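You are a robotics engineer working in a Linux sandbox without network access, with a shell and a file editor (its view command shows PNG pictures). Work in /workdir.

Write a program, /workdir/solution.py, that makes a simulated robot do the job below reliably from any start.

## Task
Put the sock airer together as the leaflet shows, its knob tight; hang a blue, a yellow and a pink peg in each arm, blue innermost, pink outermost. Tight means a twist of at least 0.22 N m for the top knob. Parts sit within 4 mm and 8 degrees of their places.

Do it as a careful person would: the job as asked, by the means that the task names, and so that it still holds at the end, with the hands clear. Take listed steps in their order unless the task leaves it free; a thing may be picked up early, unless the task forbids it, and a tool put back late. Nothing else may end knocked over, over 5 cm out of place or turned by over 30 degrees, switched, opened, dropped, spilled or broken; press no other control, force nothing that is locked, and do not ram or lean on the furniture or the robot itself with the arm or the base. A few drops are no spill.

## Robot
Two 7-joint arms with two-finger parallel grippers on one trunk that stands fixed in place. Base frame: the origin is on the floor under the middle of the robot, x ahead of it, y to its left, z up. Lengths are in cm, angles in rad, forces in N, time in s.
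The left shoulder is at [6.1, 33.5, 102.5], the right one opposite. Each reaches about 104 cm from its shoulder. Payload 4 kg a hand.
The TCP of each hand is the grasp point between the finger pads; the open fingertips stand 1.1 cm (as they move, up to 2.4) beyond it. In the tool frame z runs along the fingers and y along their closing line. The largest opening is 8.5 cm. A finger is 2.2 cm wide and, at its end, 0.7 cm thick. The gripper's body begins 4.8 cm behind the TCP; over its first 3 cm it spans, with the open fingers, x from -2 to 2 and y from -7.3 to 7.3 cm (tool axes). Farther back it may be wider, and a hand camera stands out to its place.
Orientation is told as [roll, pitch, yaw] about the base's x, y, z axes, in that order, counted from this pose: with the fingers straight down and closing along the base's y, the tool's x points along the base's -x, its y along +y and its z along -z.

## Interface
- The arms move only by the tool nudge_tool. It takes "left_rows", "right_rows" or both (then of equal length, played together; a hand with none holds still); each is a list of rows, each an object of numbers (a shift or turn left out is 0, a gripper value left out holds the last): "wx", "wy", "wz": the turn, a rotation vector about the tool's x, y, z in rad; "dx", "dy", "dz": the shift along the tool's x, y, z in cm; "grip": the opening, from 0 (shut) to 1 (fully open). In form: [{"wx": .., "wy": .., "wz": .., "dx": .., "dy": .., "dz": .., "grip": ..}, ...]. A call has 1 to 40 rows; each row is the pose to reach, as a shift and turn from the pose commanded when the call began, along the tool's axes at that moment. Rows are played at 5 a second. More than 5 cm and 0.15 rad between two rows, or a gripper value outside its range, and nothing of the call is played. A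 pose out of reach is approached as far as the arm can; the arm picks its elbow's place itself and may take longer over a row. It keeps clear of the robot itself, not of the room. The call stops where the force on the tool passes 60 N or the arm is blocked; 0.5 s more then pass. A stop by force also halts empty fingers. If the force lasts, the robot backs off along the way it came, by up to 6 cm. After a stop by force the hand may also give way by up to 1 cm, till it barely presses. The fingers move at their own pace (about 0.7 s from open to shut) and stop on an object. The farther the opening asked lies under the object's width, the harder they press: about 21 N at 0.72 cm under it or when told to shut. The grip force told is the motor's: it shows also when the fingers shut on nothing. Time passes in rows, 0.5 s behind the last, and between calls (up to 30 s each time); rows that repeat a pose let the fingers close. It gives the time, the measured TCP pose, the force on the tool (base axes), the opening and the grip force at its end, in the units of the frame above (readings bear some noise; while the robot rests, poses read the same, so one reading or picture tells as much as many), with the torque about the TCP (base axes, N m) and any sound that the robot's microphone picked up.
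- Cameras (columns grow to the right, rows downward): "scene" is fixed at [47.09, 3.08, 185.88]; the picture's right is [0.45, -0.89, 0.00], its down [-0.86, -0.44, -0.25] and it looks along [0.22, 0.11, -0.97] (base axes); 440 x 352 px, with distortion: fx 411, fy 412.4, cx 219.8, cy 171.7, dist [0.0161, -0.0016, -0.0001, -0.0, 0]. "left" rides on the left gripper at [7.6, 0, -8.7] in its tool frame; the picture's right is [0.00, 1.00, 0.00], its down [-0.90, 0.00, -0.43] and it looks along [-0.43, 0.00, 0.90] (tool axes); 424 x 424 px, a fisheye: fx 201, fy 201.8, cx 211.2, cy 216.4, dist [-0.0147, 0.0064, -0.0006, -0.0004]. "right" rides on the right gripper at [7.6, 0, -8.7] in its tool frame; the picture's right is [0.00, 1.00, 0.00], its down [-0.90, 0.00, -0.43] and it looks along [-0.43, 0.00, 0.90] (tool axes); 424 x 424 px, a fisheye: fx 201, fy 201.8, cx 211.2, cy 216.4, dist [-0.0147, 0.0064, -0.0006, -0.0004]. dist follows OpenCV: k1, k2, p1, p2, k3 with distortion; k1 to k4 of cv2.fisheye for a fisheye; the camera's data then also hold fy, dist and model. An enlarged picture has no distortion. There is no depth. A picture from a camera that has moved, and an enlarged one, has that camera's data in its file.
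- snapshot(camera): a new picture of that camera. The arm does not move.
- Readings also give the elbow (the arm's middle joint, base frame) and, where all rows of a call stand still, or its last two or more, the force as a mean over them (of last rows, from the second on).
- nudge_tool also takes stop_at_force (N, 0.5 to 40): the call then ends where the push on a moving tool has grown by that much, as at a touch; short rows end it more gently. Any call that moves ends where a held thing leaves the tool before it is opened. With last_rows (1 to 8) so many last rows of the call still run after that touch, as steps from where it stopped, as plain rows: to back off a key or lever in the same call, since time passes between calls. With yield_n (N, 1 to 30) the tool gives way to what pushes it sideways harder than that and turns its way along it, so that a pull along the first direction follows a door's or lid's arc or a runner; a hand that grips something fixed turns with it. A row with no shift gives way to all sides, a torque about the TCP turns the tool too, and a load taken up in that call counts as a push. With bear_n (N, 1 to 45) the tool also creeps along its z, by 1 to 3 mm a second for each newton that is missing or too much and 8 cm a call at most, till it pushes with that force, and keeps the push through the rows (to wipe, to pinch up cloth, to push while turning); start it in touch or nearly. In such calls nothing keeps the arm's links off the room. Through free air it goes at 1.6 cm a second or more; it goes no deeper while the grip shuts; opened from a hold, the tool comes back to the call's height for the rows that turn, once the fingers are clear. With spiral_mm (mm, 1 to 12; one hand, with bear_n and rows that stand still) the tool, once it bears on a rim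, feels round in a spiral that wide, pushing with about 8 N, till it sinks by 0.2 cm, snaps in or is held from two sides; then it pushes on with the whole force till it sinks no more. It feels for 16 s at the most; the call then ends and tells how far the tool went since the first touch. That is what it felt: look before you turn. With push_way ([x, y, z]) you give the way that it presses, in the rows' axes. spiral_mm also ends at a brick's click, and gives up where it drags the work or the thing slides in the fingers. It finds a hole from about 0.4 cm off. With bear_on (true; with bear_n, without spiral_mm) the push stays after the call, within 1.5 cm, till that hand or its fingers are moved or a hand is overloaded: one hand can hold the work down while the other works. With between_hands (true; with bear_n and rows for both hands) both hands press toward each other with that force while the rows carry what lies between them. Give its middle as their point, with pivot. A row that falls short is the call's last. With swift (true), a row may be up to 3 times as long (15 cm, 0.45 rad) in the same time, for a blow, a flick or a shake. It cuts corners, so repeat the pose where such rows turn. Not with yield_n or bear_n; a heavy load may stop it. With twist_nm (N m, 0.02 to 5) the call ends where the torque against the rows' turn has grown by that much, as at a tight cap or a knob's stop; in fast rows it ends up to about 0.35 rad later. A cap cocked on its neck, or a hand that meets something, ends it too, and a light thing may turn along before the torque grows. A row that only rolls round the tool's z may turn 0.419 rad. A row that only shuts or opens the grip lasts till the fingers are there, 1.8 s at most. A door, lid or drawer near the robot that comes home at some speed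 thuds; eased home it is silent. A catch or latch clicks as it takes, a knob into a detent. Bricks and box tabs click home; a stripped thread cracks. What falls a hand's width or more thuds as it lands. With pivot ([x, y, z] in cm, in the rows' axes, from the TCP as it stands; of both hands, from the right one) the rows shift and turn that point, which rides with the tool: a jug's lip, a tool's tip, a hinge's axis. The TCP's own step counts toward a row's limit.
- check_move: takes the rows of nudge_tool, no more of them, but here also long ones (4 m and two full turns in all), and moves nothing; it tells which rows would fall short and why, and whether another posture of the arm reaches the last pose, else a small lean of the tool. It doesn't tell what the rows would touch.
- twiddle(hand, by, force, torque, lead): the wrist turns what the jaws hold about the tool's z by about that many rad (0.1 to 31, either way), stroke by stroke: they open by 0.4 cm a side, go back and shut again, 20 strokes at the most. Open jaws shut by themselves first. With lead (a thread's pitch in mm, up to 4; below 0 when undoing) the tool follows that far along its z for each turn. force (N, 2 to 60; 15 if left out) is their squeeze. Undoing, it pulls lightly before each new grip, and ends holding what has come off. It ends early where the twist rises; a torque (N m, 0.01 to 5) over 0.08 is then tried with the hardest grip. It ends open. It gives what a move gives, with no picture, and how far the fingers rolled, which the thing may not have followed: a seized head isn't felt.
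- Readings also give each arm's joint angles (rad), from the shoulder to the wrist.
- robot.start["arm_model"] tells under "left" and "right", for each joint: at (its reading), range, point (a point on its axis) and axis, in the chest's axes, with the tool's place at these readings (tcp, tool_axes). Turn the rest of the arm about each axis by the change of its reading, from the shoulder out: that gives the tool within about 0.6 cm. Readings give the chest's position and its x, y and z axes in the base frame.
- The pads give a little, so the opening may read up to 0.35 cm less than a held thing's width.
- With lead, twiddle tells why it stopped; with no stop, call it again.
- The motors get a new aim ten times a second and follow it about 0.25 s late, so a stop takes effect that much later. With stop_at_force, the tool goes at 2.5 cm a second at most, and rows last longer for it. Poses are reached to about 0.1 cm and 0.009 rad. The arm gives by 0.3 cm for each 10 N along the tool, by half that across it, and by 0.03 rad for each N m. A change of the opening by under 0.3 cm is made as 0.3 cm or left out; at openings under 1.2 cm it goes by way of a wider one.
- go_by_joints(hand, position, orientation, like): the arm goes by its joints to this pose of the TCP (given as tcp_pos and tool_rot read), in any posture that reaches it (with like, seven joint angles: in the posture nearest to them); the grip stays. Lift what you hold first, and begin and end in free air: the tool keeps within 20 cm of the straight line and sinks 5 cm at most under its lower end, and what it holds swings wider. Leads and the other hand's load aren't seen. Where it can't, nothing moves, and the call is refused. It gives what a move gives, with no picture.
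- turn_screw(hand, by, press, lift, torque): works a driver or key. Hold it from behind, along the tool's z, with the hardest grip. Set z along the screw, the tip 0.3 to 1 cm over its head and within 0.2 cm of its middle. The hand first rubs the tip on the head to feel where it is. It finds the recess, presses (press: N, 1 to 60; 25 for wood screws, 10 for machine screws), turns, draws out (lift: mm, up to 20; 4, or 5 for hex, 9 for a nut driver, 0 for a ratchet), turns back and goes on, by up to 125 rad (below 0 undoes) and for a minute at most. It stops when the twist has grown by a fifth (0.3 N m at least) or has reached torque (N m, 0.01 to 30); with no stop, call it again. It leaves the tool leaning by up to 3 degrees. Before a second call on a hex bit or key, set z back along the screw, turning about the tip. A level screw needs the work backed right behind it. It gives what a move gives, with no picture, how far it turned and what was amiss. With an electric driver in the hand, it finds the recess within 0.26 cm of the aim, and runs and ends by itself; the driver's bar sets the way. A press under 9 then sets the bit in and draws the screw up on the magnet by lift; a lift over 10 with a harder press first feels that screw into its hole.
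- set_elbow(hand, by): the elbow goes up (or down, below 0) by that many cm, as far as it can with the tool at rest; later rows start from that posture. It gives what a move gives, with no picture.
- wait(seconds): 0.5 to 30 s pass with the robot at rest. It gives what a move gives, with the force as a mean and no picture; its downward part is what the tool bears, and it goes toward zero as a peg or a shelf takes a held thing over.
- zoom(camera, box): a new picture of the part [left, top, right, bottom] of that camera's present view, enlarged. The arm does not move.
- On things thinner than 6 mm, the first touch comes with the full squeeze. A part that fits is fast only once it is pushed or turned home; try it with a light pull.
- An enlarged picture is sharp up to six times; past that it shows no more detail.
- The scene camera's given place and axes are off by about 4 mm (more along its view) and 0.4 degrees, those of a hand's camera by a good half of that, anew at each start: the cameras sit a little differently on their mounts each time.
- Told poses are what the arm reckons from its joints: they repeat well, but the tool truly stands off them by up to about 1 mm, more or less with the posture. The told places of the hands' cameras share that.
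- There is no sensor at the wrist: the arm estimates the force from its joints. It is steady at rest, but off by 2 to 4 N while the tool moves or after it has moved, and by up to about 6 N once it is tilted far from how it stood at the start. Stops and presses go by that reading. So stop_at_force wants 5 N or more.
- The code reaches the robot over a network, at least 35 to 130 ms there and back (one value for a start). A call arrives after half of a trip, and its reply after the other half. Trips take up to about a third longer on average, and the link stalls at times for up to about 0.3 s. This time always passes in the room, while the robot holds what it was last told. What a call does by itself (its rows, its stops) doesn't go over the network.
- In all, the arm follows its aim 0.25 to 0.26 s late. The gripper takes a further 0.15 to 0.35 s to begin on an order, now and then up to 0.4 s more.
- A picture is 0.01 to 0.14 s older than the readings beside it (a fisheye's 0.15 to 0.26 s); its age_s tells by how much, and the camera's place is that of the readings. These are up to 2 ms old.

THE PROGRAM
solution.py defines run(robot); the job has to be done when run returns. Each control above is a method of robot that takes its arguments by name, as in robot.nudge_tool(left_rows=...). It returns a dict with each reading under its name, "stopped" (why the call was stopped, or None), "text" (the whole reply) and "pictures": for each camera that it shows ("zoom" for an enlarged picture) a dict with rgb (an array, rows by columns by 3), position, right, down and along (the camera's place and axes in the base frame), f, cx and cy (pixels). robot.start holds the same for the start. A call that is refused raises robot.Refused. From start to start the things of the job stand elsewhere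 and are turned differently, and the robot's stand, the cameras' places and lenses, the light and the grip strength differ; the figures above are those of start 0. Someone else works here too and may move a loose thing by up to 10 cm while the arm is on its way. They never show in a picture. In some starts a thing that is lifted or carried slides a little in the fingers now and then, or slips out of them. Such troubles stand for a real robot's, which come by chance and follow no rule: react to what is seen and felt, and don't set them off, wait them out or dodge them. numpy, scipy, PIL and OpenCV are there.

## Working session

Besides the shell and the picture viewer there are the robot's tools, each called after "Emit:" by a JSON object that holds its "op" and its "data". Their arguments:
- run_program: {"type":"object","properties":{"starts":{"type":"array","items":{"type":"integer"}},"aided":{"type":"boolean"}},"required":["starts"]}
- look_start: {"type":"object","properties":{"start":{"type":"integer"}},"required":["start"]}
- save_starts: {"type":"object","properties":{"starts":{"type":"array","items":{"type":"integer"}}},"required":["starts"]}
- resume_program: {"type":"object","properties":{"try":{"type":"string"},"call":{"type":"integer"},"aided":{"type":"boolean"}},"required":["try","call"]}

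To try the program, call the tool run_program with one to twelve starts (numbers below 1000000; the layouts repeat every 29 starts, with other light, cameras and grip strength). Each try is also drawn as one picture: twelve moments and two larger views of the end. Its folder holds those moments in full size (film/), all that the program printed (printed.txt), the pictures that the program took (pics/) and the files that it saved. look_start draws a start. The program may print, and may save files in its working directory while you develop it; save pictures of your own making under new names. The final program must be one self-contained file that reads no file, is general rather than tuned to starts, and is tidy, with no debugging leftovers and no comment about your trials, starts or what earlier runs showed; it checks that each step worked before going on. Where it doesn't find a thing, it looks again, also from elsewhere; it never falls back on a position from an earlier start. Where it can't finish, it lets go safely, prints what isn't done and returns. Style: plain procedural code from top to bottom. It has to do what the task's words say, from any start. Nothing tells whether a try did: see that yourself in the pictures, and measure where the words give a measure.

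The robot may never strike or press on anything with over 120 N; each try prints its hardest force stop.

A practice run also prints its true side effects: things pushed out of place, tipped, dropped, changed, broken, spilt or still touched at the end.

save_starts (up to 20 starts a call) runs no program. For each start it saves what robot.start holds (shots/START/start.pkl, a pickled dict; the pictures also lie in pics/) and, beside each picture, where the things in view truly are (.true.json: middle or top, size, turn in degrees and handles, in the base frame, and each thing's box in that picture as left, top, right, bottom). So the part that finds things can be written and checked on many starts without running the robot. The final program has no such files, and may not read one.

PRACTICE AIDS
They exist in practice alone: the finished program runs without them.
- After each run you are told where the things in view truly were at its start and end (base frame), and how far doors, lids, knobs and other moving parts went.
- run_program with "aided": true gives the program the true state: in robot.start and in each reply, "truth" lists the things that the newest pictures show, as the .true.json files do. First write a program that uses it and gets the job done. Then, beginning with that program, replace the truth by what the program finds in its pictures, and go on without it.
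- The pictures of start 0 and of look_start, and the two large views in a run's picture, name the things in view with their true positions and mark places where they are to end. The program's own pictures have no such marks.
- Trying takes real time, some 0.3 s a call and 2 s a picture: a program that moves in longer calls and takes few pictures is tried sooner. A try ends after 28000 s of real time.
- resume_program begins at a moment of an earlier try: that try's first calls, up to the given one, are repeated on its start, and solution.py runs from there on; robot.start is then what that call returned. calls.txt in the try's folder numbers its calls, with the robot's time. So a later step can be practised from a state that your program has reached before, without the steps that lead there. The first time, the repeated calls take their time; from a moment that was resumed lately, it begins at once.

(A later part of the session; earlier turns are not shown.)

View /workdir/pics/a.png

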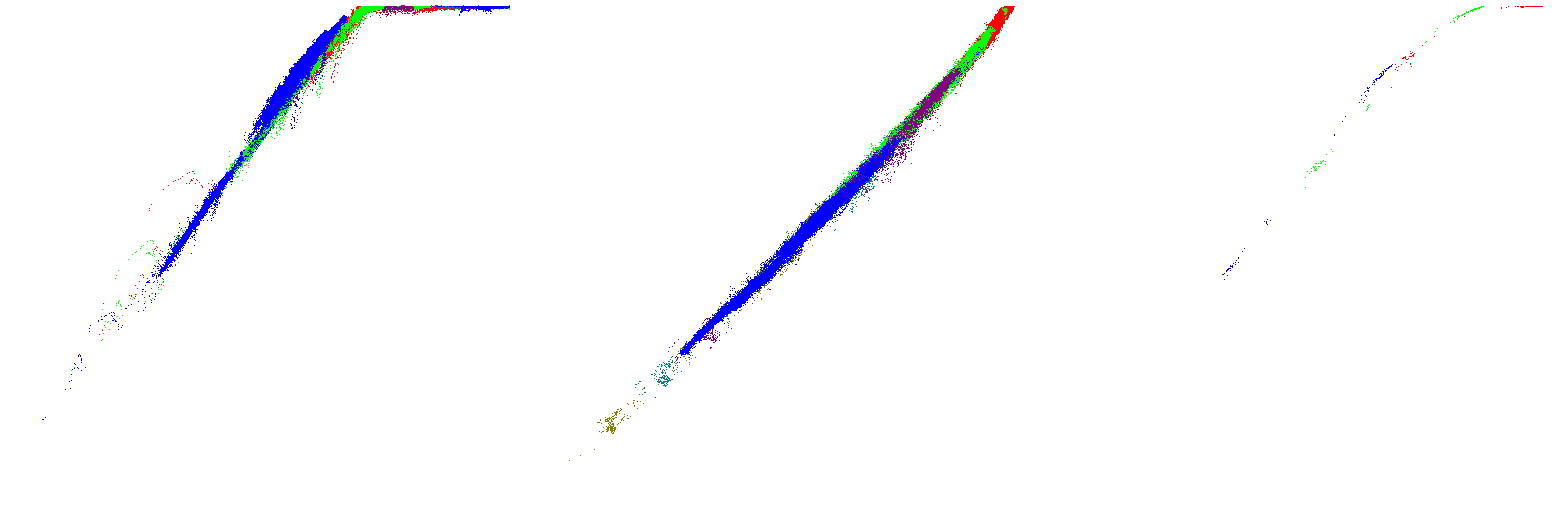

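```bash
cd /workdir && ls && wc -l src/* && cat src/00_head.py src/20_fit.py
```

```text
dev
pics
runs
shots
solution.py
src
start0
   164 src/00_head.py
    47 src/10_models.py
   115 src/12_parts.py
   171 src/20_fit.py
   280 src/30_robot.py
   351 src/40_survey.py
   313 src/50_plan.py
   229 src/60_move.py
   489 src/70_act.py
  2159 total
"""Builds the sock airer: post, hub, four arms, knob, then the blue, yellow and pink pegs.

Parts are found by colour in the scene camera and measured by fitting their edges in the
hand cameras. Lengths are in cm; a pose is a 4 x 4 matrix in the base frame.
"""
import collections
import itertools

import cv2
import numpy as np
from scipy.spatial.transform import Rotation

HANDS = ("left", "right")
OTHER = {"left": "right", "right": "left"}
X, Y, Z = np.eye(3)
DOWN = np.diag([-1.0, 1.0, -1.0])
DEG = np.pi / 180
NO_BOXES = np.zeros((0, 15))

SIDE = {"left": 1, "right": -1}
SHOULDER = {hand: np.array([6.1, 33.5 * SIDE[hand], 102.5]) for hand in HANDS}
UPPER_ARM, FOREARM, WRIST_TO_TOOL = 42.1, 31.4, 30.95
STRETCH = 71.3
GIVE = 0.08  # how far the arm yields to each newton
FULL_OPENING = 8.5
TABLE = 72.0
BOARD = TABLE + 0.9
ARMS_TOP = TABLE + 18.7

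# What is known of the robot and of the things on the table.
state = {}
Match = collections.namedtuple("Match", "evidence share pose")


class Setback(Exception):
    """A step did not work; the caller looks again and tries anew."""


# ---------------------------------------------------------------- geometry

def unit(v):
    v = np.asarray(v, float)
    return v / (np.linalg.norm(v, axis=-1, keepdims=True) + 1e-12)


def length(v):
    return np.linalg.norm(v, axis=-1)


def turn(vector):
    return cv2.Rodrigues(np.asarray(vector, float))[0]


def turn_vector(rotation):
    return Rotation.from_matrix(rotation).as_rotvec()


def turn_onto(a, b):
    """The shortest turn, as a vector, that takes direction a to direction b."""
    axis = np.cross(a, b)
    return unit(axis) * np.arctan2(length(axis), a @ b)


def pose(position=(0, 0, 0), rotation=np.eye(3)):
    result = np.eye(4)
    result[:3, :3] = rotation
    result[:3, 3] = position
    return result


def spin(angle):
    return pose(rotation=turn(Z * angle))


def inverse(poses):
    return np.linalg.inv(poses)


def shifted(poses, offset):
    result = np.array(poses)
    result[..., :3, 3] += offset
    return result


def apply(frame, points):
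    return np.asarray(points, float) @ frame[:3, :3].T + frame[:3, 3]


def turned_about(frame, vector, where):
    """A pose, turned about a frame's origin by a vector in that frame's axes."""
    return frame @ pose(rotation=turn(vector)) @ inverse(frame) @ where


def blend(a, b, share):
    rotation = a[:3, :3] @ turn(share * turn_vector(a[:3, :3].T @ b[:3, :3]))
    return pose(a[:3, 3] + share * (b[:3, 3] - a[:3, 3]), rotation)


def apart(a, b):
    """Distance and angle between two poses."""
    cosine = (np.trace(a[:3, :3].T @ b[:3, :3]) - 1) / 2
    return length(a[:3, 3] - b[:3, 3]), np.arccos(np.clip(cosine, -1, 1))


def boxes(*spans):
    """Boxes from (x0, x1, y0, y1, z0, z1); each is a row of middle, half sizes and axes."""
    spans = np.array(spans, float).reshape(-1, 3, 2)
    half = np.abs(spans[..., 1] - spans[..., 0]) / 2
    return np.c_[spans.mean(2), half, np.tile(np.eye(3).ravel(), (len(spans), 1))]


def placed(frames, solids):
    """The boxes moved into a frame, or into each of several."""
    frames = np.reshape(frames, (-1, 4, 4))
    turns = frames[:, :3, :3].transpose(0, 2, 1)
    middles = solids[:, :3] @ turns + frames[:, None, :3, 3]
    axes = solids[:, 6:].reshape(-1, 3) @ turns
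    return np.c_[middles.reshape(-1, 3), np.tile(solids[:, 3:6], (len(frames), 1)), axes.reshape(-1, 9)]


def grown(solids, margin):
    return np.c_[solids[:, :3], solids[:, 3:6] + margin, solids[:, 6:]]


def corners(solids):
    signs = np.array(list(itertools.product((-1, 1), repeat=3)))
    return solids[:, None, :3] + (signs * solids[:, None, 3:6]) @ solids[:, 6:].reshape(-1, 3, 3)


def gaps(first, second, enough):
    """For each of the first boxes, its least gap to the second ones; below 0 where they overlap."""
    if len(first) > 2000:
        return np.concatenate([gaps(some, second, enough) for some in np.array_split(first, len(first) // 1000)])
    offsets = first[None, :, :3] - second[:, None, :3]
    local = offsets @ second[:, 6:].reshape(-1, 3, 3).transpose(0, 2, 1)
    rough = length(np.maximum(np.abs(local) - second[:, None, 3:6], 0)) - length(first[:, 3:6])
    j, i = np.nonzero(rough < enough)
    a, b = first[i, 6:].reshape(-1, 3, 3), second[j, 6:].reshape(-1, 3, 3)
    axes = np.concatenate([a, b, unit(np.cross(a[:, :, None], b[:, None]).reshape(-1, 9, 3))], 1)
    spaces = np.abs(axes @ offsets[j, i, :, None])
    spaces -= np.abs(axes @ a.transpose(0, 2, 1)) @ first[i, 3:6, None]
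    spaces -= np.abs(axes @ b.transpose(0, 2, 1)) @ second[j, 3:6, None]
    result = np.full(len(first), float(enough))
    np.minimum.at(result, i, np.where(length(axes) > 0.5, spaces[..., 0], -np.inf).max(1))
    return result


def clearance(first, second, enough=4.0):
    return gaps(first, second, enough).min(initial=enough)


def hidden(points, eye, solids):
    """Which of the points have a box between them and the eye."""
    if not len(solids) or not len(points):
        return np.zeros(len(points), bool)
    axes = solids[:, 6:].reshape(-1, 3, 3).transpose(0, 2, 1)
    start = (points[None] - solids[:, None, :3]) @ axes
    way = (eye - points)[None] @ axes + 1e-9
    reach = solids[:, None, 3:6] / np.abs(way)
    enter = (-start / way - reach).max(2)
    leave = (-start / way + reach).min(2)
    return ((enter < leave) & (leave > 0) & (enter < 1)).any(0)


# ---------------------------------------------------------------- measuring in pictures

def project(view, points):
    local = (points - view["pose"][:3, 3]) @ view["pose"][:3, :3]
    return local[..., :2] / np.maximum(local[..., 2:], 0.1) * view["f"] + view["centre"]


def sample(image, pixels):
    pixels = pixels.astype(np.float32)
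    return cv2.remap(image, pixels[..., 0], pixels[..., 1], cv2.INTER_LINEAR, borderMode=cv2.BORDER_REPLICATE)


def in_picture(view, pixels, margin=2):
    return ((pixels > margin) & (pixels < np.array(view["rgb"].shape[1::-1]) - 1 - margin)).all(-1)


def visible_edges(model, where, view):
    """Edge samples that the view shows: points, pixels, outward normals, outline flags, lengths in pixels."""
    eye = apply(inverse(where), view["pose"][:3, 3])
    points, along, face_a, face_b, rounding = np.split(model["edges"], [3, 6, 9, 12], 1)
    sight = unit(eye - points)
    facing = np.sort(np.c_[(face_a * sight).sum(1), (face_b * sight).sum(1)], 1)
    outline = facing[:, 0] < 0
    outward = unit(np.cross(along, sight))
    outward *= np.where((outward * (face_a + face_b)).sum(1, keepdims=True) < 0, -1, 1)
    points = points + rounding * np.where(outline[:, None], outward, unit(face_a + face_b))
    keep = (facing[:, 1] > 0) & (outline | (rounding[:, 0] < 0.11) & (facing[:, 0] > 0.12))
    keep &= length(np.cross(unit(along), sight)) > 0.1
    pixels = project(view, apply(where, points))
    keep &= in_picture(view, pixels)
    keep[keep] = ~hidden(points[keep], eye, model["core"])
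    keep[keep] = ~hidden(apply(where, points[keep]), view["pose"][:3, 3], view["blockers"])
    points, pixels = points[keep], pixels[keep]
    tangent = project(view, apply(where, points + along[keep])) - pixels
    normals = unit(np.c_[-tangent[:, 1], tangent[:, 0]])
    beyond = project(view, apply(where, points + 0.01 * outward[keep])) - pixels
    normals *= np.sign((normals * beyond).sum(1, keepdims=True))
    return points, pixels, normals, outline[keep], length(tangent)


def nearest_edges(image, pixels, normals, reach):
    """For each pixel, how far along its normal the likeliest image edge lies, and its strength."""
    step = 0.5 if reach < 5 else 1.0
    offsets = np.arange(-reach - 2, reach + 2.1, step)
    line = pixels[:, None] + offsets[:, None] * normals[:, None]
    aside = np.c_[-normals[:, 1], normals[:, 0]][:, None]
    profile = sum(sample(image, line + k * aside) for k in (-2, 0, 2)) / 3
    slope = length(profile[:, 2:] - profile[:, :-2]) / (2 * step)
    left, peak, right = slope[:, :-2], slope[:, 1:-1], slope[:, 2:]
    strength = peak ** 2 / (peak ** 2 + 12) * ((peak >= left) & (peak > right))
    liking = strength * np.sqrt(peak) * np.exp(-(1.5 * offsets[2:-2] / reach) ** 2)
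    best = np.arange(len(pixels)), liking.argmax(1)
    between = (right - left)[best] / (2 * np.maximum((2 * peak - left - right)[best], 1e-3))
    return offsets[2:-2][best[1]] + step * np.clip(between, -1, 1), strength[best]


def nudged(where, change):
    return where @ pose(change[:3], turn(change[3:]))


def pixel_scale(view, point):
    return view["f"] / max((point - view["pose"][:3, 3]) @ view["pose"][:3, 2], 1)


def fit(model, where, view, expected, slack, about, reaches):
    """Moves the model onto the edges in the view.

    slack tells how far it may be from the expected pose: three shifts and three turns in the frame about.
    """
    firmness = np.diag(1 / np.square(slack))
    for reach in reaches:
        points, pixels, normals = visible_edges(model, where, view)[:3]
        if len(points) < 8:
            break
        points = apply(where, points)
        slopes = [project(view, points + 0.001 * axis) - pixels for axis in about[:3, :3].T]
        by_shift = np.stack([(slope * normals).sum(1) for slope in slopes], 1) * 1000
        rows = np.c_[by_shift, np.cross(apply(inverse(about), points), by_shift)]
        offsets, strengths = nearest_edges(view["rgb"], pixels, normals, reach)
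        back = inverse(about) @ expected @ inverse(where) @ about
        pull = firmness @ np.r_[back[:3, 3], turn_vector(back[:3, :3])]
        change = np.zeros(6)
        for scale in (0.8, 0.4, 0.25, 0.25):
            weights = strengths / (1 + ((offsets - rows @ change) / (scale * reach)) ** 2) ** 2 * 0.5 / reach
            change = np.linalg.solve((rows.T * weights) @ rows + firmness, (rows.T * weights) @ offsets + pull)
        where = nudged(about, change) @ inverse(about) @ where
    return where


GREY = [(0, 0.7, 0, 0.18), (0, -0.5, 0, 0.15), (1, -0.35, 0, 0.1), (-1, 0.35, 0, 0.1)]
# Each colour is a set of bounds on log(green / red), log(blue / red) and log(green).
COLOURS = {"mint": [(1, 0, 0, -0.06), (1, -0.6, 0, -0.09)], "blue": [(0, 0.5, 0, -0.14)],
           "pink": [(-1, 0, 0, -0.14), (-1.35, 1, 0, -0.06)], "brown": [(0, -0.7, 0, -0.36)],
           "yellow": [(1.15, -0.5, 0, -0.19), (0, -0.5, 0, -0.25)], "any": [(0, 0, 0, 1)],
           "white": GREY + [(0, 0, 0.3, -1.27)], "dark": GREY + [(0, 0, -0.3, 1.48)]}


def chroma(rgb):
    red, green, blue = np.moveaxis(np.log(rgb + 4), -1, 0)
    return np.stack([green - red, blue - red, green], -1)


def tinted(view, colour, leeway=0.0):
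    """The view's picture with a fourth layer that tells, from 0 to 1, where it has that colour."""
    bounds = np.array(COLOURS[colour], np.float32)
    if "chroma" not in view:
        view["chroma"] = chroma(view["rgb"])
    margin = np.min([view["chroma"] @ bound[:3] + bound[3] for bound in bounds], 0)
    return np.dstack([view["rgb"], np.clip((margin + leeway) / 0.08 + 0.5, 0, 1)])


def rated(model, where, view, layers):
    """A pose with the share of the model's edges that the view confirms, and their net length."""
    _, pixels, normals, outline, lengths = visible_edges(model, where, view)
    if len(pixels) < 8:
        return Match(-np.inf, 0.0, where)
    offsets, strengths = nearest_edges(view["rgb"], pixels, normals, 2.5)
    inside, outside = sample(layers, np.array([pixels - 3 * normals, pixels + 3 * normals]))[..., 3]
    found = strengths * np.exp(-(offsets / 1.5) ** 2)
    found *= 0.2 + 0.8 * np.where(outline, inside, np.maximum(inside, outside))
    # Edges that fall on one another in the picture count once.
    pixels = pixels + offsets[:, None] * normals
    between = pixels[:, None] - pixels
    across = (between * normals).sum(2)
    along = np.abs((between * normals[:, ::-1] * (-1, 1)).sum(2))
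    overlap = np.exp(-(across / 3) ** 2) * np.maximum(1 - along / lengths, 0) * (normals @ normals.T) ** 4
    weights = lengths / overlap.sum(1) / pixel_scale(view, apply(where, model["middle"]))
    evidence = weights @ (found - np.where(outline, 0.4, 0.25))
    weights *= np.where(outline, 1, 0.5)
    return Match(evidence, weights @ found / (weights.sum() + 1.5), where)


def slid(model, guess, view, layers, span):
    """The guess, shifted across the view to where colour and contrast suit it best, and a score."""
    _, pixels, normals, outline, _ = visible_edges(model, guess, view)
    if outline.sum() < 8:
        return guess, 0.0
    scale = pixel_scale(view, apply(guess, model["middle"]))
    grain = np.clip(span / 7, 0.1, 0.35)
    steps = np.arange(-round(span / grain), round(span / grain) + 1) * grain
    shifts = np.stack(np.meshgrid(steps, steps), -1).reshape(-1, 1, 2)
    pixels, normals = (values[outline][::outline.sum() // 70 + 1] for values in (pixels, normals))
    inside, outside = (sample(layers, pixels + scale * (shifts + side * grain * normals)) for side in (-1, 1))
    contrast = np.square(inside - outside)[..., :3].sum(-1)
    scores = (inside[..., 3] * (1 - 0.5 * outside[..., 3]) * contrast / (contrast + 400)).mean(1)
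    return shifted(guess, view["pose"][:3, :2] @ shifts[scores.argmax(), 0]), scores.max()


def locate(model, guesses, view, layers, span, slack, about=None):
    """The match near one of the guesses that the view bears out best."""
    def frame(where):
        return pose(apply(where, model["middle"])) if about is None else about

    def settled(start, guess):
        reach = np.clip(0.45 * pixel_scale(view, apply(start, model["middle"])), 6, 12)
        where = fit(model, start, view, guess, slack, frame(start), (reach, 0.7 * reach, 4, 2.5, 2))
        return rated(model, where, view, layers), guess

    rough = sorted(((*slid(model, guess, view, layers, span), guess) for guess in guesses), key=lambda r: -r[1])
    results = [settled(start, guess) for start, _, guess in rough[:16]] + [settled(guesses[0], guesses[0])]
    chance = np.random.default_rng(0)
    scatter = np.minimum(slack, (0.15, 0.15, 0.3, 0.15, 0.15, 0.05))
    for kept, rounds in ((4, 3), (1, 6)):
        results = sorted(results, key=lambda result: -result[0].evidence)[:kept]
        for k in list(range(len(results))) * rounds:
            match, guess = results[k]
            jolt = nudged(frame(match.pose), chance.normal(size=6) * scatter) @ inverse(frame(match.pose))
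            results[k] = max(results[k], settled(jolt @ match.pose, guess), key=lambda result: result[0].evidence)
    return results[0][0]
```

```bash
cd /workdir && cat src/30_robot.py src/40_survey.py
```

```text
# ---------------------------------------------------------------- the robot

def call(name, **arguments):
    try:
        reply = getattr(state["robot"], name)(**arguments)
    except state["robot"].Refused as refusal:
        raise Setback(f"the robot refused: {refusal}") from refusal
    if "left_tcp_pos" in reply:
        state["reading"] = reply
    return reply


def reading(hand, name):
    return np.array(state["reading"][f"{hand}_{name}"], float)


def tool(hand):
    rotation = Rotation.from_euler("xyz", reading(hand, "tool_rot")).as_matrix()
    return pose(reading(hand, "tcp_pos"), rotation @ DOWN)


def posture(hand, poses):
    """With the elbow up: the span from shoulder to wrist, the wrist's bend, its downward part, and its roll."""
    wrist = wrist_of(hand, poses)
    span = length(wrist)
    across = unit(np.cross(wrist, Z))
    cosine = np.clip((span ** 2 + FOREARM ** 2 - UPPER_ARM ** 2) / (2 * span * FOREARM), -1, 1)[..., None]
    forearm = cosine * unit(wrist) - np.sqrt(1 - cosine ** 2) * np.cross(across, unit(wrist))
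    local = np.stack([np.cross(across, forearm), across, forearm], -2) @ poses[..., :3, :3]
    twist = np.arctan2(local[..., 1, 0] - local[..., 0, 1], local[..., 0, 0] + local[..., 1, 1])
    swivel = np.arctan2(-local[..., 1, 2], np.abs(local[..., 0, 2]) + 0.2)
    roll = (twist - swivel + np.pi) % (2 * np.pi) - np.pi
    return span, np.arccos(np.clip(local[..., 2, 2], -1, 1)), -local[..., 0, 2], roll


def strain(hand, poses):
    """How awkward tool poses are for the arm; infinite where they are out of its reach."""
    span, bend, downward, roll = posture(hand, poses)
    cost = (np.maximum(span - 64, 0) / 7) ** 2 + (roll / 2.5) ** 4 + (np.maximum(bend - 1.6, 0) / 0.35) ** 2
    cost = cost + 1.5 * np.clip((0.4 - downward) / 0.4, 0, 1) * np.clip((1.2 - bend) / 0.8, 0, 1)
    # An upper arm that stands upright may flip over backward.
    cost = cost + (np.maximum(FOREARM + 7 - length(wrist_of(hand, poses) - UPPER_ARM * Z), 0) / 4) ** 2
    return np.where((span < STRETCH) & (span > 31) & (bend < 1.95) & (np.abs(roll) < 2.85), cost, np.inf)


def wrist_of(hand, poses):
    return poses[..., :3, 3] - WRIST_TO_TOOL * poses[..., :3, 2] - SHOULDER[hand]


def drawn_in(hand, goal):
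    """The pose, shifted toward the shoulder as far as the arm's length asks."""
    wrist = wrist_of(hand, goal)
    excess = length(wrist[:2]) - np.sqrt(STRETCH ** 2 - 1 - wrist[2] ** 2)
    return shifted(goal, -max(excess, 0) * unit(wrist * (1, 1, 0)))


def sweep(hand, start, goal, long_way=False):
    """Closely spaced poses that take the wrist round the shoulder; the tool may roll the long way."""
    wrists = [wrist_of(hand, end) for end in (start, goal)]
    headings = [np.arctan2(wrist[1], wrist[0]) for wrist in wrists]
    first, last = (turn(-Z * heading) @ end[:3, :3] for heading, end in zip(headings, (start, goal)))
    swing = turn_onto(first[:, 2], last[:, 2])
    roll = turn_vector((turn(swing) @ first).T @ last)[2]
    if long_way:
        roll -= np.copysign(2 * np.pi, roll)
    turning = np.hypot(length(swing), roll) + abs(headings[1] - headings[0])
    path = []
    for share in np.linspace(0, 1, int(max(apart(start, goal)[0], turning / 0.033)) + 2):
        heading, radius, height = np.array([headings, [length(wrist[:2]) for wrist in wrists],
                                            [start[2, 3], goal[2, 3]]]) @ (1 - share, share)
        rotation = turn(Z * heading) @ turn(share * swing) @ first @ turn(share * roll * Z)
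        position = SHOULDER[hand] + turn(Z * heading) @ X * radius + WRIST_TO_TOOL * rotation[:, 2]
        path.append(drawn_in(hand, pose([*position[:2], height], rotation)))
    return [start] + path[1:-1] + [goal]


def thinned(path):
    """As few of the poses as the limits on a row allow."""
    kept = [path[0]]
    for here, following in zip(path[1:], path[2:]):
        distance, angle = apart(kept[-1], following)
        if distance > 4.1 or angle > 0.135:
            kept.append(here)
    return kept[1:] + [path[-1]]


def steps(start, goal, step):
    distance, angle = apart(start, goal)
    count = int(max(distance / step, angle / 0.1)) + 1
    return [blend(start, goal, (k + 1) / count) for k in range(count)]


def rows_for(hand, path):
    moves = [inverse(state["aim"][hand]) @ goal for goal in path]
    values = [np.r_[turn_vector(move[:3, :3]), move[:3, 3]].tolist() for move in moves]
    return {f"{hand}_rows": [dict(zip(("wx", "wy", "wz", "dx", "dy", "dz"), row)) for row in values]}


def follow(hand, path, **options):
    """Plays the poses; tells whether the tool got to the last one. A lost load is a setback."""
    while path:
        part = list(itertools.takewhile(lambda goal: apart(state["aim"][hand], goal)[1] < 2.8, path[:40]))
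        path = path[len(part):]
        stopped = call("nudge_tool", **rows_for(hand, part), **options)["stopped"]
        distance, angle = apart(part[-1], tool(hand))
        leeway = 1 + GIVE * options.get("stop_at_force", 0)
        arrived = not stopped and distance < leeway and angle < 0.08 * leeway
        state["aim"][hand] = part[-1] if arrived else tool(hand)
        check_load(hand)
        if not arrived:
            return False
    return True


def check_load(hand):
    """Keeps track of a held part."""
    load = state["load"][hand]
    if load:
        load["part"]["pose"] = tool(hand) @ load["hold"]
    if load and reading(hand, "opening") < load["width"] - 0.6:
        state["load"][hand] = None
        lose(load["part"])
        raise Setback(f"the {load['part']['name']} left the {hand} hand")


def glide(hand, path):
    """Follows poses through free air and comes to rest."""
    if not follow(hand, path + path[-1:] * 3):
        raise Setback(f"the {hand} hand did not get where it was sent")
    distance, angle = apart(state["aim"][hand], tool(hand))
    share = 1.0 if distance > 0.13 or angle > 0.01 else 0.3
    state["aim"][hand] = blend(state["aim"][hand], tool(hand), share)


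def slide(hand, goal, step=2.5):
    glide(hand, steps(state["aim"][hand], goal, step))


def press(hand, goal, force, step=0.4):
    """Moves straight toward a pose until the push has grown by force, and then eases off."""
    if follow(hand, steps(state["aim"][hand], goal, step) + [goal], stop_at_force=force):
        if apart(goal, tool(hand))[0] > 0.25:
            follow(hand, [tool(hand)] * 2)


def grip(hand, opening):
    if abs(reading(hand, "opening") - opening) > 0.25:
        call("nudge_tool", **{f"{hand}_rows": [{"grip": float(np.clip(opening / FULL_OPENING, 0, 1))}]})


def told_pose(picture):
    axes = np.array([picture["right"], picture["down"], picture["along"]]).T
    return pose(picture["position"], Rotation.from_matrix(axes).as_matrix())


def camera_pose(camera):
    told = state["mount"][camera] if camera == "scene" else tool(camera) @ state["mount"][camera]
    return told @ state["correction"][camera]


def zoom_box(camera, rays):
    """The part of the camera's own picture that holds the rays, or None."""
    lens = state["lens"][camera]
    angles = np.arctan2(length(rays[:, :2]), rays[:, 2])
    radii = angles if lens.get("model") == "fisheye" else np.tan(np.minimum(angles, 1.3))
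    pixels = lens["f"] * radii[:, None] * unit(rays[:, :2]) + (lens["cx"], lens["cy"])
    low = np.maximum(np.floor(pixels.min(0)) - 1, 0)
    high = np.minimum(np.ceil(pixels.max(0)) + 2, lens["rgb"].shape[1::-1])
    return [int(v) for v in (*low, *high)] if (high - low).min() >= 12 else None


def enlargement(camera, to_rays, columns, rows):
    """Those columns and rows of a view, from one enlarged picture; not a number where it shows nothing."""
    size = columns[1] - columns[0], rows[1] - rows[0]
    box = zoom_box(camera, np.array([(u, v, 1) for u in np.linspace(*columns, 3)
                                     for v in np.linspace(*rows, 3)]) @ to_rays.T)
    if not box:
        return np.full((size[1], size[0], 3), np.nan)
    picture = call("zoom", camera=camera, box=box)["pictures"]["zoom"]
    lens = np.c_[picture["f"] * X, picture["f"] * Y, [picture["cx"], picture["cy"], 1]]
    warp = lens @ to_rays @ np.c_[X, Y, [columns[0], rows[0], 1]]
    return cv2.warpPerspective(picture["rgb"].astype(np.float32), warp, size, borderValue=(np.nan,) * 3,
                               flags=cv2.INTER_LINEAR | cv2.WARP_INVERSE_MAP)


def look(camera, centre, radius, scale=None):
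    """A view round a point, from one enlargement.

    With a scale, in pixels to the cm, it is put together from several, and faces straight down where it can.
    """
    size = 400 if scale is None else int(2 * radius * scale)
    eye = camera_pose(camera)
    sight = centre - eye[:3, 3]
    along = -Z if scale and unit(sight)[2] < -0.75 else unit(sight)
    tilt = pose(rotation=turn(turn_onto(Z, along @ eye[:3, :3])))
    f = size / (2 * radius) * (sight @ along)
    view = {"pose": eye @ tilt, "f": f, "centre": np.zeros(2), "camera": camera, "point": centre,
            "blockers": NO_BOXES}
    view["centre"] = size / 2 - project(view, centre)
    to_rays = tilt[:3, :3] @ inverse(np.c_[f * X, f * Y, [*view["centre"], 1]])
    canvas = np.full((size, size, 3), (150, 125, 95), np.float32)
    cuts = np.linspace(0, size, int(np.ceil(size / 400)) + 1).astype(int)
    tiles = list(itertools.product(zip(cuts, cuts[1:]), repeat=2)) if size > 400 else []
    for count, (columns, rows) in enumerate([((0, size), (0, size))] + tiles):
        fresh = enlargement(camera, to_rays, columns, rows)
        seen = np.isfinite(fresh[..., 0])
        if seen.any():
            patch = canvas[slice(*rows), slice(*columns)]
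            exposure = np.median((patch[seen] + 1) / (fresh[seen] + 1), 0) if count else 1
            patch[seen] = fresh[seen] * exposure
    view["rgb"] = cv2.GaussianBlur(canvas, (0, 0), 0.7) * state["gains"][camera]
    return view


def wake(robot):
    state.clear()
    state.update(robot=robot, reading=robot.start, lens={}, mount={}, correction={}, gains={})
    state.update(aim={hand: tool(hand) for hand in HANDS}, load=dict.fromkeys(HANDS), tried=[])
    for camera in ("scene",) + HANDS:
        picture = robot.start["pictures"].get(camera) or call("snapshot", camera=camera)["pictures"][camera]
        base = np.eye(4) if camera == "scene" else tool(camera)
        state["lens"][camera] = picture
        state["mount"][camera] = inverse(base) @ told_pose(picture)
        state["correction"][camera] = np.eye(4)
        state["gains"][camera] = np.ones(3, np.float32)


def facing(position, heading, lean=0.0):
    """A tool pose with the camera on the side of heading, and the fingers leaning that way."""
    return pose(position, turn(Z * (heading + np.pi)) @ turn(Y * lean) @ DOWN)


def heading_of(hand, point):
    return np.arctan2(point[1] - SHOULDER[hand][1], point[0] - SHOULDER[hand][0])


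def plain_joints(hand, goal):
    """Roughly the joint angles that reach a pose with the elbow up and the wrist unwound."""
    wrist, (span, bend, downward, roll) = wrist_of(hand, goal), posture(hand, goal)
    elbow = np.arccos(np.clip((span ** 2 - UPPER_ARM ** 2 - FOREARM ** 2) / (2 * UPPER_ARM * FOREARM), -1, 1))
    lift = np.arccos(wrist[2] / span) - np.arcsin(FOREARM * np.sin(elbow) / span)
    return np.array([-SIDE[hand] * np.arctan2(wrist[1], wrist[0]), lift, 0, elbow,
                     0, np.copysign(bend, downward + 0.1), SIDE[hand] * roll])


def is_contorted(hand):
    off = np.abs(reading(hand, "joint angles") - plain_joints(hand, tool(hand)))
    return (off[::2] > (1.5, 1.5, 2.3, 2.3)).any()


def swing_over(hand, goal):
    """Goes to a pose by the joints, into the plain posture; tells whether the tool got there."""
    angles = Rotation.from_matrix(goal[:3, :3] @ DOWN).as_euler("xyz")
    try:
        call("go_by_joints", hand=hand, position=goal[:3, 3].tolist(), orientation=angles.tolist(),
             like=plain_joints(hand, goal).tolist())
    except Setback:
        return False
    call("wait", seconds=0.5)
    state["aim"][hand] = tool(hand)
    check_load(hand)
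    distance, angle = apart(goal, tool(hand))
    return distance < 0.8 and angle < 0.05


def table_middle():
    eye = camera_pose("scene")
    return eye[:3, 3] + eye[:3, 2] * (TABLE - eye[2, 3]) / eye[2, 2]


def rest_pose(hand, outward=85 * DEG):
    heading = heading_of(hand, table_middle()) + SIDE[hand] * outward
    return facing(SHOULDER[hand] + turn(Z * heading) @ (38, 0, 4), heading)


def viewpoint(hand, point):
    """A pose from which the hand's camera overlooks the table round a point."""
    return drawn_in(hand, facing([*point[:2], 98], heading_of(hand, point), 28 * DEG))


# ---------------------------------------------------------------- finding the things

# The ways in which each kind of thing can lie, as turns from upright.
RESTS = {"board": [0 * X], "foot": [0 * X], "post": [angle * DEG * X for angle in (90, 80, 100, 0)],
         "hub": [0 * X, 90 * DEG * X], "arm": [k * 45 * DEG * X for k in range(8)], "knob": [0 * X, 90 * DEG * X],
         "peg": [90 * DEG * X, 90 * DEG * Y, 0 * X]}
FLAT = (10, 10, 0.01, 0.001, 0.001, 0.5)
TUMBLED = (10, 10, 1.0, 0.3, 0.3, 0.5)
UNROLLED = (1, 1, 1, 0.002, 0.2, 0.2)
STANDING = (1, 1, 0.03, 0.01, 0.01, 0.05)
LEANING = (1, 1, 0.2, 0.15, 0.15, 0.1)
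SEEN, CLEARLY_SEEN = 0.38, 0.55
TABLE_TOP = boxes((-100, 200, -200, 200, TABLE - 50, TABLE))


def things(*statuses, kind=None):
    return [thing for thing in state["things"] if thing["status"] in statuses and kind in (None, thing["kind"])]


def add_thing(kind, colour, where=np.eye(4), status="missing"):
    name = f"{colour} peg" if kind == "peg" else kind
    state["things"].append({"number": len(state["things"]), "name": name, "kind": kind, "colour": colour,
                            "pose": where, "status": status, "standing": kind in ("peg", "post"),
                            "host": None, "misses": 0})


def layers_for(thing, view):
    """The view tinted for a thing; the post, and whatever is held, take on the colours round them."""
    if thing["kind"] == "peg":
        return tinted(view, thing["colour"], 0.08 if thing["status"] == "held" else 0.02)
    if thing["kind"] == "post" or thing["status"] == "held":
        return tinted(view, "any")
    return tinted(view, thing["colour"], {"knob": 0.2, "arm": 0.08}.get(thing["kind"], 0.02))


def solids_of(group, key="solids"):
    return np.concatenate([NO_BOXES] + [placed(thing["pose"], SHAPES[thing["kind"]][key]) for thing in group])


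def limbs(hand):
    """Boxes round one of the robot's arms and its gripper."""
    joints = [SHOULDER[hand], reading(hand, "elbow"), SHOULDER[hand] + wrist_of(hand, tool(hand))]
    links = [placed(pose(a, turn(turn_onto(Z, unit(b - a)))), boxes((-5, 5, -5, 5, -5, length(b - a) + 5)))
             for a, b in zip(joints, joints[1:])]
    return np.concatenate(links + [placed(tool(hand), hand_solids(reading(hand, "opening")))])


def present_but(*subjects):
< truncated lines 329-341 >
...nough for anything, to tell what an eye would see."""
    return {"pose": eye, "f": 1.0, "centre": np.full(2, 50.0), "rgb": np.zeros((100, 100)), "blockers": blockers}


def in_sight(thing, view):
    """The share of a thing's edges that nothing hides in the view."""
    shown, total = (len(visible_edges(SHAPES[thing["kind"]], thing["pose"], one)[0])
                    for one in (screened(view, thing), blank_view(view["pose"], NO_BOXES)))
    return shown / max(total, 1)


def lowest(kind, where):
    return corners(placed(where, SHAPES[kind]["solids"]))[..., 2].min()


def laid(kind, where, view, ground):
    """The pose, shifted along the line of sight until the thing's lowest point is at that height."""
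    sight = apply(where, SHAPES[kind]["middle"]) - view["pose"][:3, 3]
    return shifted(where, sight * (ground - lowest(kind, where)) / sight[2])


def supported(kind, where, view):
    """The poses near this one, along the line of sight, in which the thing lies on top of something."""
    solids, tops = SHAPES[kind]["solids"], corners(view["blockers"])[..., 2].max(1).round(2)
    poses = {top: laid(kind, where, view, top + 0.04) for top in set(tops) if abs(top - lowest(kind, where)) < 4}
    return [one for top, one in poses.items()
            if clearance(placed(one, solids), view["blockers"][tops == top]) < 0.1
            and clearance(placed(one, solids), view["blockers"][tops < top + 2]) > -0.6] or [where]


def levelled(kind, where):
    """The pose, turned about the thing's middle until it lies on a face; an arm is only rolled, a peg's tip sinks."""
    up = unit(where[2, :3] * (kind != "arm", 1, 1))
    face = np.sign(up) * (np.arange(3) == np.abs(up).argmax())
    middle = pose(SHAPES[kind]["middle"])
    return where @ middle @ pose(rotation=turn(turn_onto(face + 0.065 * Z * (kind == "peg"), up))) @ inverse(middle)


def turned_right(match, view, layers):
    """Of the four ways in which an arm's bar fills one place, that which the view and its supports bear out."""
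    halves = [np.r_[boxes((-6.8, 0, -1.1, 1.1, -0.4, 0.4)), SHAPES["arm"]["solids"][1:]],
              boxes((-1.2, 6.8, -1.1, 1.1, -0.4, 0.4))]
    doubt = 0.01 * apart(view["pose"], match.pose)[0]

    def merit(way):
        offs = [abs(clearance(placed(way.pose, half), view["blockers"])) for half in halves]
        return way.evidence - sum(max(off - doubt, 0) / doubt for off in offs)

    flips = [pose(rotation=turn(np.pi * axis)) for axis in (0 * X, X, Y, Z)]
    return max((rated(SHAPES["arm"], match.pose @ flip, view, layers) for flip in flips), key=merit)


def grounded(kind, match, view):
    """The match, shifted a little along the line of sight until the thing rests on what is under it."""
    sight = match.pose[:3, 3] - view["pose"][:3, 3]
    poses = [shifted(match.pose, share * sight) for share in np.linspace(0.016, -0.016, 25)]
    free = gaps(placed(poses, SHAPES[kind]["solids"]), view["blockers"], 1).reshape(25, -1).min(1) > 0.02
    return match if free[0] or not free.any() else match._replace(pose=poses[free.argmax()])


def locate_resting(kind, guesses, view, layers, span):
    """Like locate, for a part that lies flat unless the view clearly tells otherwise."""
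    model = SHAPES[kind]
    free = locate(model, guesses, view, layers, span, TUMBLED)
    if kind == "arm":
        free = turned_right(free, view, layers)
        flat = grounded(kind, locate(model, [levelled(kind, free.pose)], view, layers, 0.2, UNROLLED, free.pose), view)
    else:
        flat = locate(model, supported(kind, levelled(kind, free.pose), view), view, layers, 0.3, FLAT)
    sunk = lowest(kind, free.pose) < TABLE - 0.15 - 0.01 * apart(view["pose"], free.pose)[0]
    return flat if sunk or flat.evidence > 0.94 * free.evidence - 0.4 else grounded(kind, free, view)


def locate_lying(kind, guesses, view, layers, span):
    """Like locate, for any loose thing. A board's two ribs look alike, and so do a knob's sides but for its hole."""
    if kind == "board":
        rough = locate(SHAPES[kind], guesses, view, layers, span, FLAT).pose
        guesses, span = [rough @ pose(x * X) for x in (0, -7.1, 7.1)], 1.5
    if kind in ("board", "foot"):
        return locate(SHAPES[kind], guesses, view, layers, span, FLAT)
    match = locate_resting(kind, guesses, view, layers, span)
    if kind != "knob" or abs(match.pose[2, 2]) < 0.7:
        return match
    flipped = locate_resting(kind, [match.pose @ pose(2.2 * Z, turn(np.pi * X))], view, layers, 1.0)
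    inverted, upright = sorted([match, flipped], key=lambda one: one.pose[2, 2])
    hole, face = (sample(view["rgb"], project(view, apply(inverted.pose, circle(radius, 0, 12)))[None]).mean(-1)
                  for radius in (0.25, 0.95))
    return inverted if hole.mean() < 0.8 * face.min() else upright


def lying_near(kind, point, view, layers, span):
    """The best match for a thing that shows near a point and lies in any way, be it on top of the airer."""
    model, arms = SHAPES[kind], solids_of(things("fitted", kind="arm"))
    grounds = [TABLE if kind in ("board", "foot") else BOARD]
    if clearance(placed(laid(kind, pose(point - model["middle"]), view, ARMS_TOP), model["solids"]), arms) < 3:
        grounds.append(ARMS_TOP)
    yaws = np.linspace(0, 2 * np.pi, int(7 * model["radius"]), endpoint=False)
    matches = []
    for ground, rests in itertools.product(grounds, [RESTS[kind]] if kind == "arm" else zip(RESTS[kind])):
        rotations = [turn(Z * yaw) @ turn(rest) for rest in rests for yaw in yaws]
        guesses = [laid(kind, pose(point - one @ model["middle"], one), view, ground) for one in rotations]
        matches.append(locate_lying(kind, guesses, view, layers, span))
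    return max(matches, key=lambda match: match.evidence)


def find_again(thing, view, thorough=False):
    """Measures a loose thing near its last place; tells whether it is there."""
    kind, layers, view = thing["kind"], layers_for(thing, view), screened(view, thing)
    middle = apply(thing["pose"], SHAPES[kind]["middle"])
    if thing["standing"]:
        match = locate(SHAPES[kind], [thing["pose"]], view, layers, 1.5, STANDING)
        if match.share < CLEARLY_SEEN and view["camera"] != "scene":
            leaning = locate(SHAPES[kind], [thing["pose"]], view, layers, 1.5, LEANING)
            match = leaning if leaning.share > match.share + 0.12 else match
    else:
        turns = {"arm": RESTS["arm"], "peg": [0 * Z, 90 * DEG * Z]}.get(kind, [0 * Z])
        match = locate_lying(kind, [thing["pose"] @ pose(rotation=turn(one)) for one in turns], view, layers, 1.5)
        if thorough and kind not in ("board", "foot") and (kind != "arm" or match.share < 0.6):
            other = lying_near(kind, middle, view, layers, 2.5)
            match = other if other.evidence > 1.1 * match.evidence + 0.5 else match
    moved = length(apply(match.pose, SHAPES[kind]["middle"]) - middle) > 0.7
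    found = match.share > (CLEARLY_SEEN if moved else SEEN)
    if found:
        thing["pose"] = match.pose
    return found


def blot(view, layers, solids):
    """Takes the colour out of the view where the solids are."""
    mask = np.ones(layers.shape[:2], np.uint8)
    for outline in project(view, corners(solids)):
        cv2.fillConvexPoly(mask, cv2.convexHull(np.clip(outline, -9999, 9999).astype(np.int32)), 0)
    layers[..., 3] *= mask


def patches(layers):
    return cv2.morphologyEx((layers[..., 3] > 0.5).astype(np.uint8), cv2.MORPH_OPEN, np.ones((5, 5), np.uint8))


def clutter(view, colour, leeway):
    """Where the view shows what had that colour from the start, without being one of the parts."""
    first = state["first view"]
    layers = tinted(first, colour, leeway)
    blot(first, layers, grown(solids_of(thing for thing in first["things"] if thing["colour"] == colour), 2.0))
    square = rectangle(5, 5, TABLE, *view["point"][:2])
    warp = cv2.getPerspectiveTransform(*(project(one, square).astype(np.float32) for one in (first, view)))
    return cv2.warpPerspective(cv2.dilate(patches(layers), np.ones((13, 13), np.uint8)), warp, view["rgb"].shape[1::-1])


def blobs(view, mask, kind):
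    """Where on the table patches of colour lie that could be a thing of that kind."""
    eye = view["pose"]
    area = {"board": 600, "foot": 170, "hub": 24, "arm": 18, "knob": 12, "peg": 5, "post": 20}[kind]
    found = []
    for contour in cv2.findContours(mask, cv2.RETR_LIST, cv2.CHAIN_APPROX_SIMPLE)[0]:
        centre, sides, _ = cv2.minAreaRect(contour)
        ray = eye[:3, :3] @ np.r_[(centre - view["centre"]) / view["f"], 1]
        point = eye[:3, 3] + ray * (BOARD + 1 - eye[2, 3]) / min(ray[2], -0.05)
        scale = pixel_scale(view, point)
        if 0.3 < cv2.contourArea(contour) / scale ** 2 / area < 12 and (kind == "board" or on_table(point)):
            found.append((point, np.clip(abs(max(sides) / scale / 2 - SHAPES[kind]["radius"]) + 1.5, 2, 12)))
    return found


def on_table(point):
    places = [apply(inverse(board["pose"]), point) for board in things("loose", kind="board")]
    return any(abs(x) < 36 and -12 < y < 42 for x, y, _ in places)


def seek(group, view, leeway):
    """Looks all over the view for missing things that are alike."""
    kind, colour = group[0]["kind"], group[0]["colour"]
    layers = tinted(view, colour, leeway)
    blot(view, layers, grown(solids_of(t for t in things("loose", "fitted") if t["colour"] == colour), 0.35))
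    fresh = 1 - clutter(view, colour, leeway) if "first view" in state else 1
    for thing in group:
        best = Match(0, SEEN, None)
        for point, span in blobs(view, fresh * patches(layers), kind):
            best = max(best, lying_near(kind, point, screened(view), layers, span), key=lambda match: match.share)
            if best.share > 0.62:
                break
        if best.pose is None:
            return
        thing.update(pose=best.pose, status="loose", standing=False)
        blot(view, layers, grown(solids_of([thing]), 0.35))


def seek_standing(group, view):
    """Looks for pegs in the racks, or for the post in its stand."""
    kind, layers = group[0]["kind"], layers_for(group[0], view)
    places = [board["pose"] @ place for board in things("loose", kind="board") for place in HOLDERS[kind]]
    matches = [locate(SHAPES[kind], [place], screened(view), layers, 0.7, STANDING) for place in places
               if all(apart(place, thing["pose"])[0] > 2 for thing in things("loose", kind=kind))]
    for thing, match in zip(sorted(group, key=lambda one: not one["standing"]), sorted(matches, key=lambda one: -one.share)):
        if match.share > (SEEN if thing["standing"] else CLEARLY_SEEN):
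            thing.update(pose=match.pose, status="loose", standing=True)


def relocate(thing, where):
    """Notes a new pose of a thing; what is fitted on it goes along."""
    for guest in things("fitted"):
        if guest["host"] is thing:
            relocate(guest, where @ inverse(thing["pose"]) @ guest["pose"])
    thing["pose"] = where


def lose(thing):
    """Notes that a thing is gone, with all that was fitted on it."""
    for guest in things("fitted"):
        if guest["host"] is thing:
            lose(guest)
    for seat in state["seats"]:
        if seat["part"] is thing:
            seat.update(part=None, done=False)
    thing.update(status="missing", host=None, pose=np.eye(4), standing=False, misses=0)


def find_airer(view):
    """Measures what is built so far as one body, wherever it may have been pushed."""
    built = things("fitted")
    foot = built[0]["pose"]
    model = joined([(SHAPES[thing["kind"]], inverse(foot) @ thing["pose"]) for thing in built])
    layers = np.maximum(tinted(view, "white"), tinted(view, "mint"))
    for span, yaws in ((1.5, [0]), (12, np.arange(-45, 45, 4) * DEG)):
        match = locate(model, [foot @ spin(yaw) for yaw in yaws], screened(view, *built), layers, span, FLAT)
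        if match.share > SEEN:
            relocate(built[0], match.pose)
            return


def missing(name):
    return [thing for thing in things("missing") if thing["name"] == name]


def survey(view, leeway=0.0):
    """Measures anew the things that the view shows well, and seeks the missing ones in it."""
    if things("fitted") and in_sight(things("fitted")[0], view) > 0.3:
        find_airer(view)
    for thing in things("loose"):
        shown = in_sight(thing, view)
        if shown > 0.4 and not find_again(thing, view, True) and shown > 0.6:
            thing["status"] = "missing"
    for name in dict.fromkeys(thing["name"] for thing in things("missing")):
        if missing(name)[0]["kind"] in HOLDERS:
            seek_standing(missing(name), view)
        if missing(name):
            seek(missing(name), view, leeway)


def find_leaflet(view):
    """Boxes round the leaflet, which leans back from where the bare wood behind the boards ends."""
    depths, wood, parts = np.arange(34, 52, 0.5), tinted(view, "brown", 0.14), grown(solids_of(things("loose")), 0.5)
    spans = []
    for x in range(-45, 45, 9):
        strip = apply(bench_frame(), [(x + aside, y, TABLE - BOARD) for y in depths for aside in range(-2, 12)])
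        bare = (sample(wood, project(view, strip)[None])[0, :, 3] > 0.5) | hidden(strip, view["pose"][:3, 3], parts)
        front = depths[bare.reshape(len(depths), -1).mean(1) < 0.85].min(initial=depths[-1]) - 1
        spans += [(x, x + 9, front, 70, -1, 10), (x, x + 9, front + 3.5, 70, -1, 45)]
    return placed(bench_frame(), boxes(*spans))


def balance(view, share):
    """Sets the camera's colours so that the table's wood, the brighter half of the view's middle, has its true hue."""
    middle = slice(*(int(len(view["rgb"]) * (1 + side * share) / 2) for side in (-1, 1)))
    values = chroma(view["rgb"][middle, middle]).reshape(-1, 3)
    green, blue, _ = np.median(values[values[:, 2] >= np.median(values[:, 2])], 0) - (-0.16, -0.43, 0)
    gains = np.exp([green, 0, green - blue]).astype(np.float32)
    state["gains"][view["camera"]] *= gains
    view["rgb"] *= gains


def align(view, model, where, span, slack, depths=(0,)):
    """Corrects the camera's place by how far a model whose pose is known seems to be off."""
    eye = camera_pose(view["camera"])
    guesses = [shifted(where, depth * eye[:3, 2]) for depth in depths]
    match = locate(model, guesses, view, tinted(view, "any"), span, slack, eye)
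    if match.share > SEEN:
        state["correction"][view["camera"]] @= inverse(eye) @ where @ inverse(match.pose) @ eye
        view["pose"] = where @ inverse(match.pose) @ view["pose"]
    return match.share


def list_things():
    state["things"] = []
    for kind, colour, count in (("board", "brown", 2), ("foot", "white", 1), ("post", "white", 1),
                                ("hub", "white", 1), *(("peg", colour, 4) for colour in SLOTS),
                                ("arm", "mint", 4), ("knob", "dark", 1)):
        for _ in range(count):
            add_thing(kind, colour)
```

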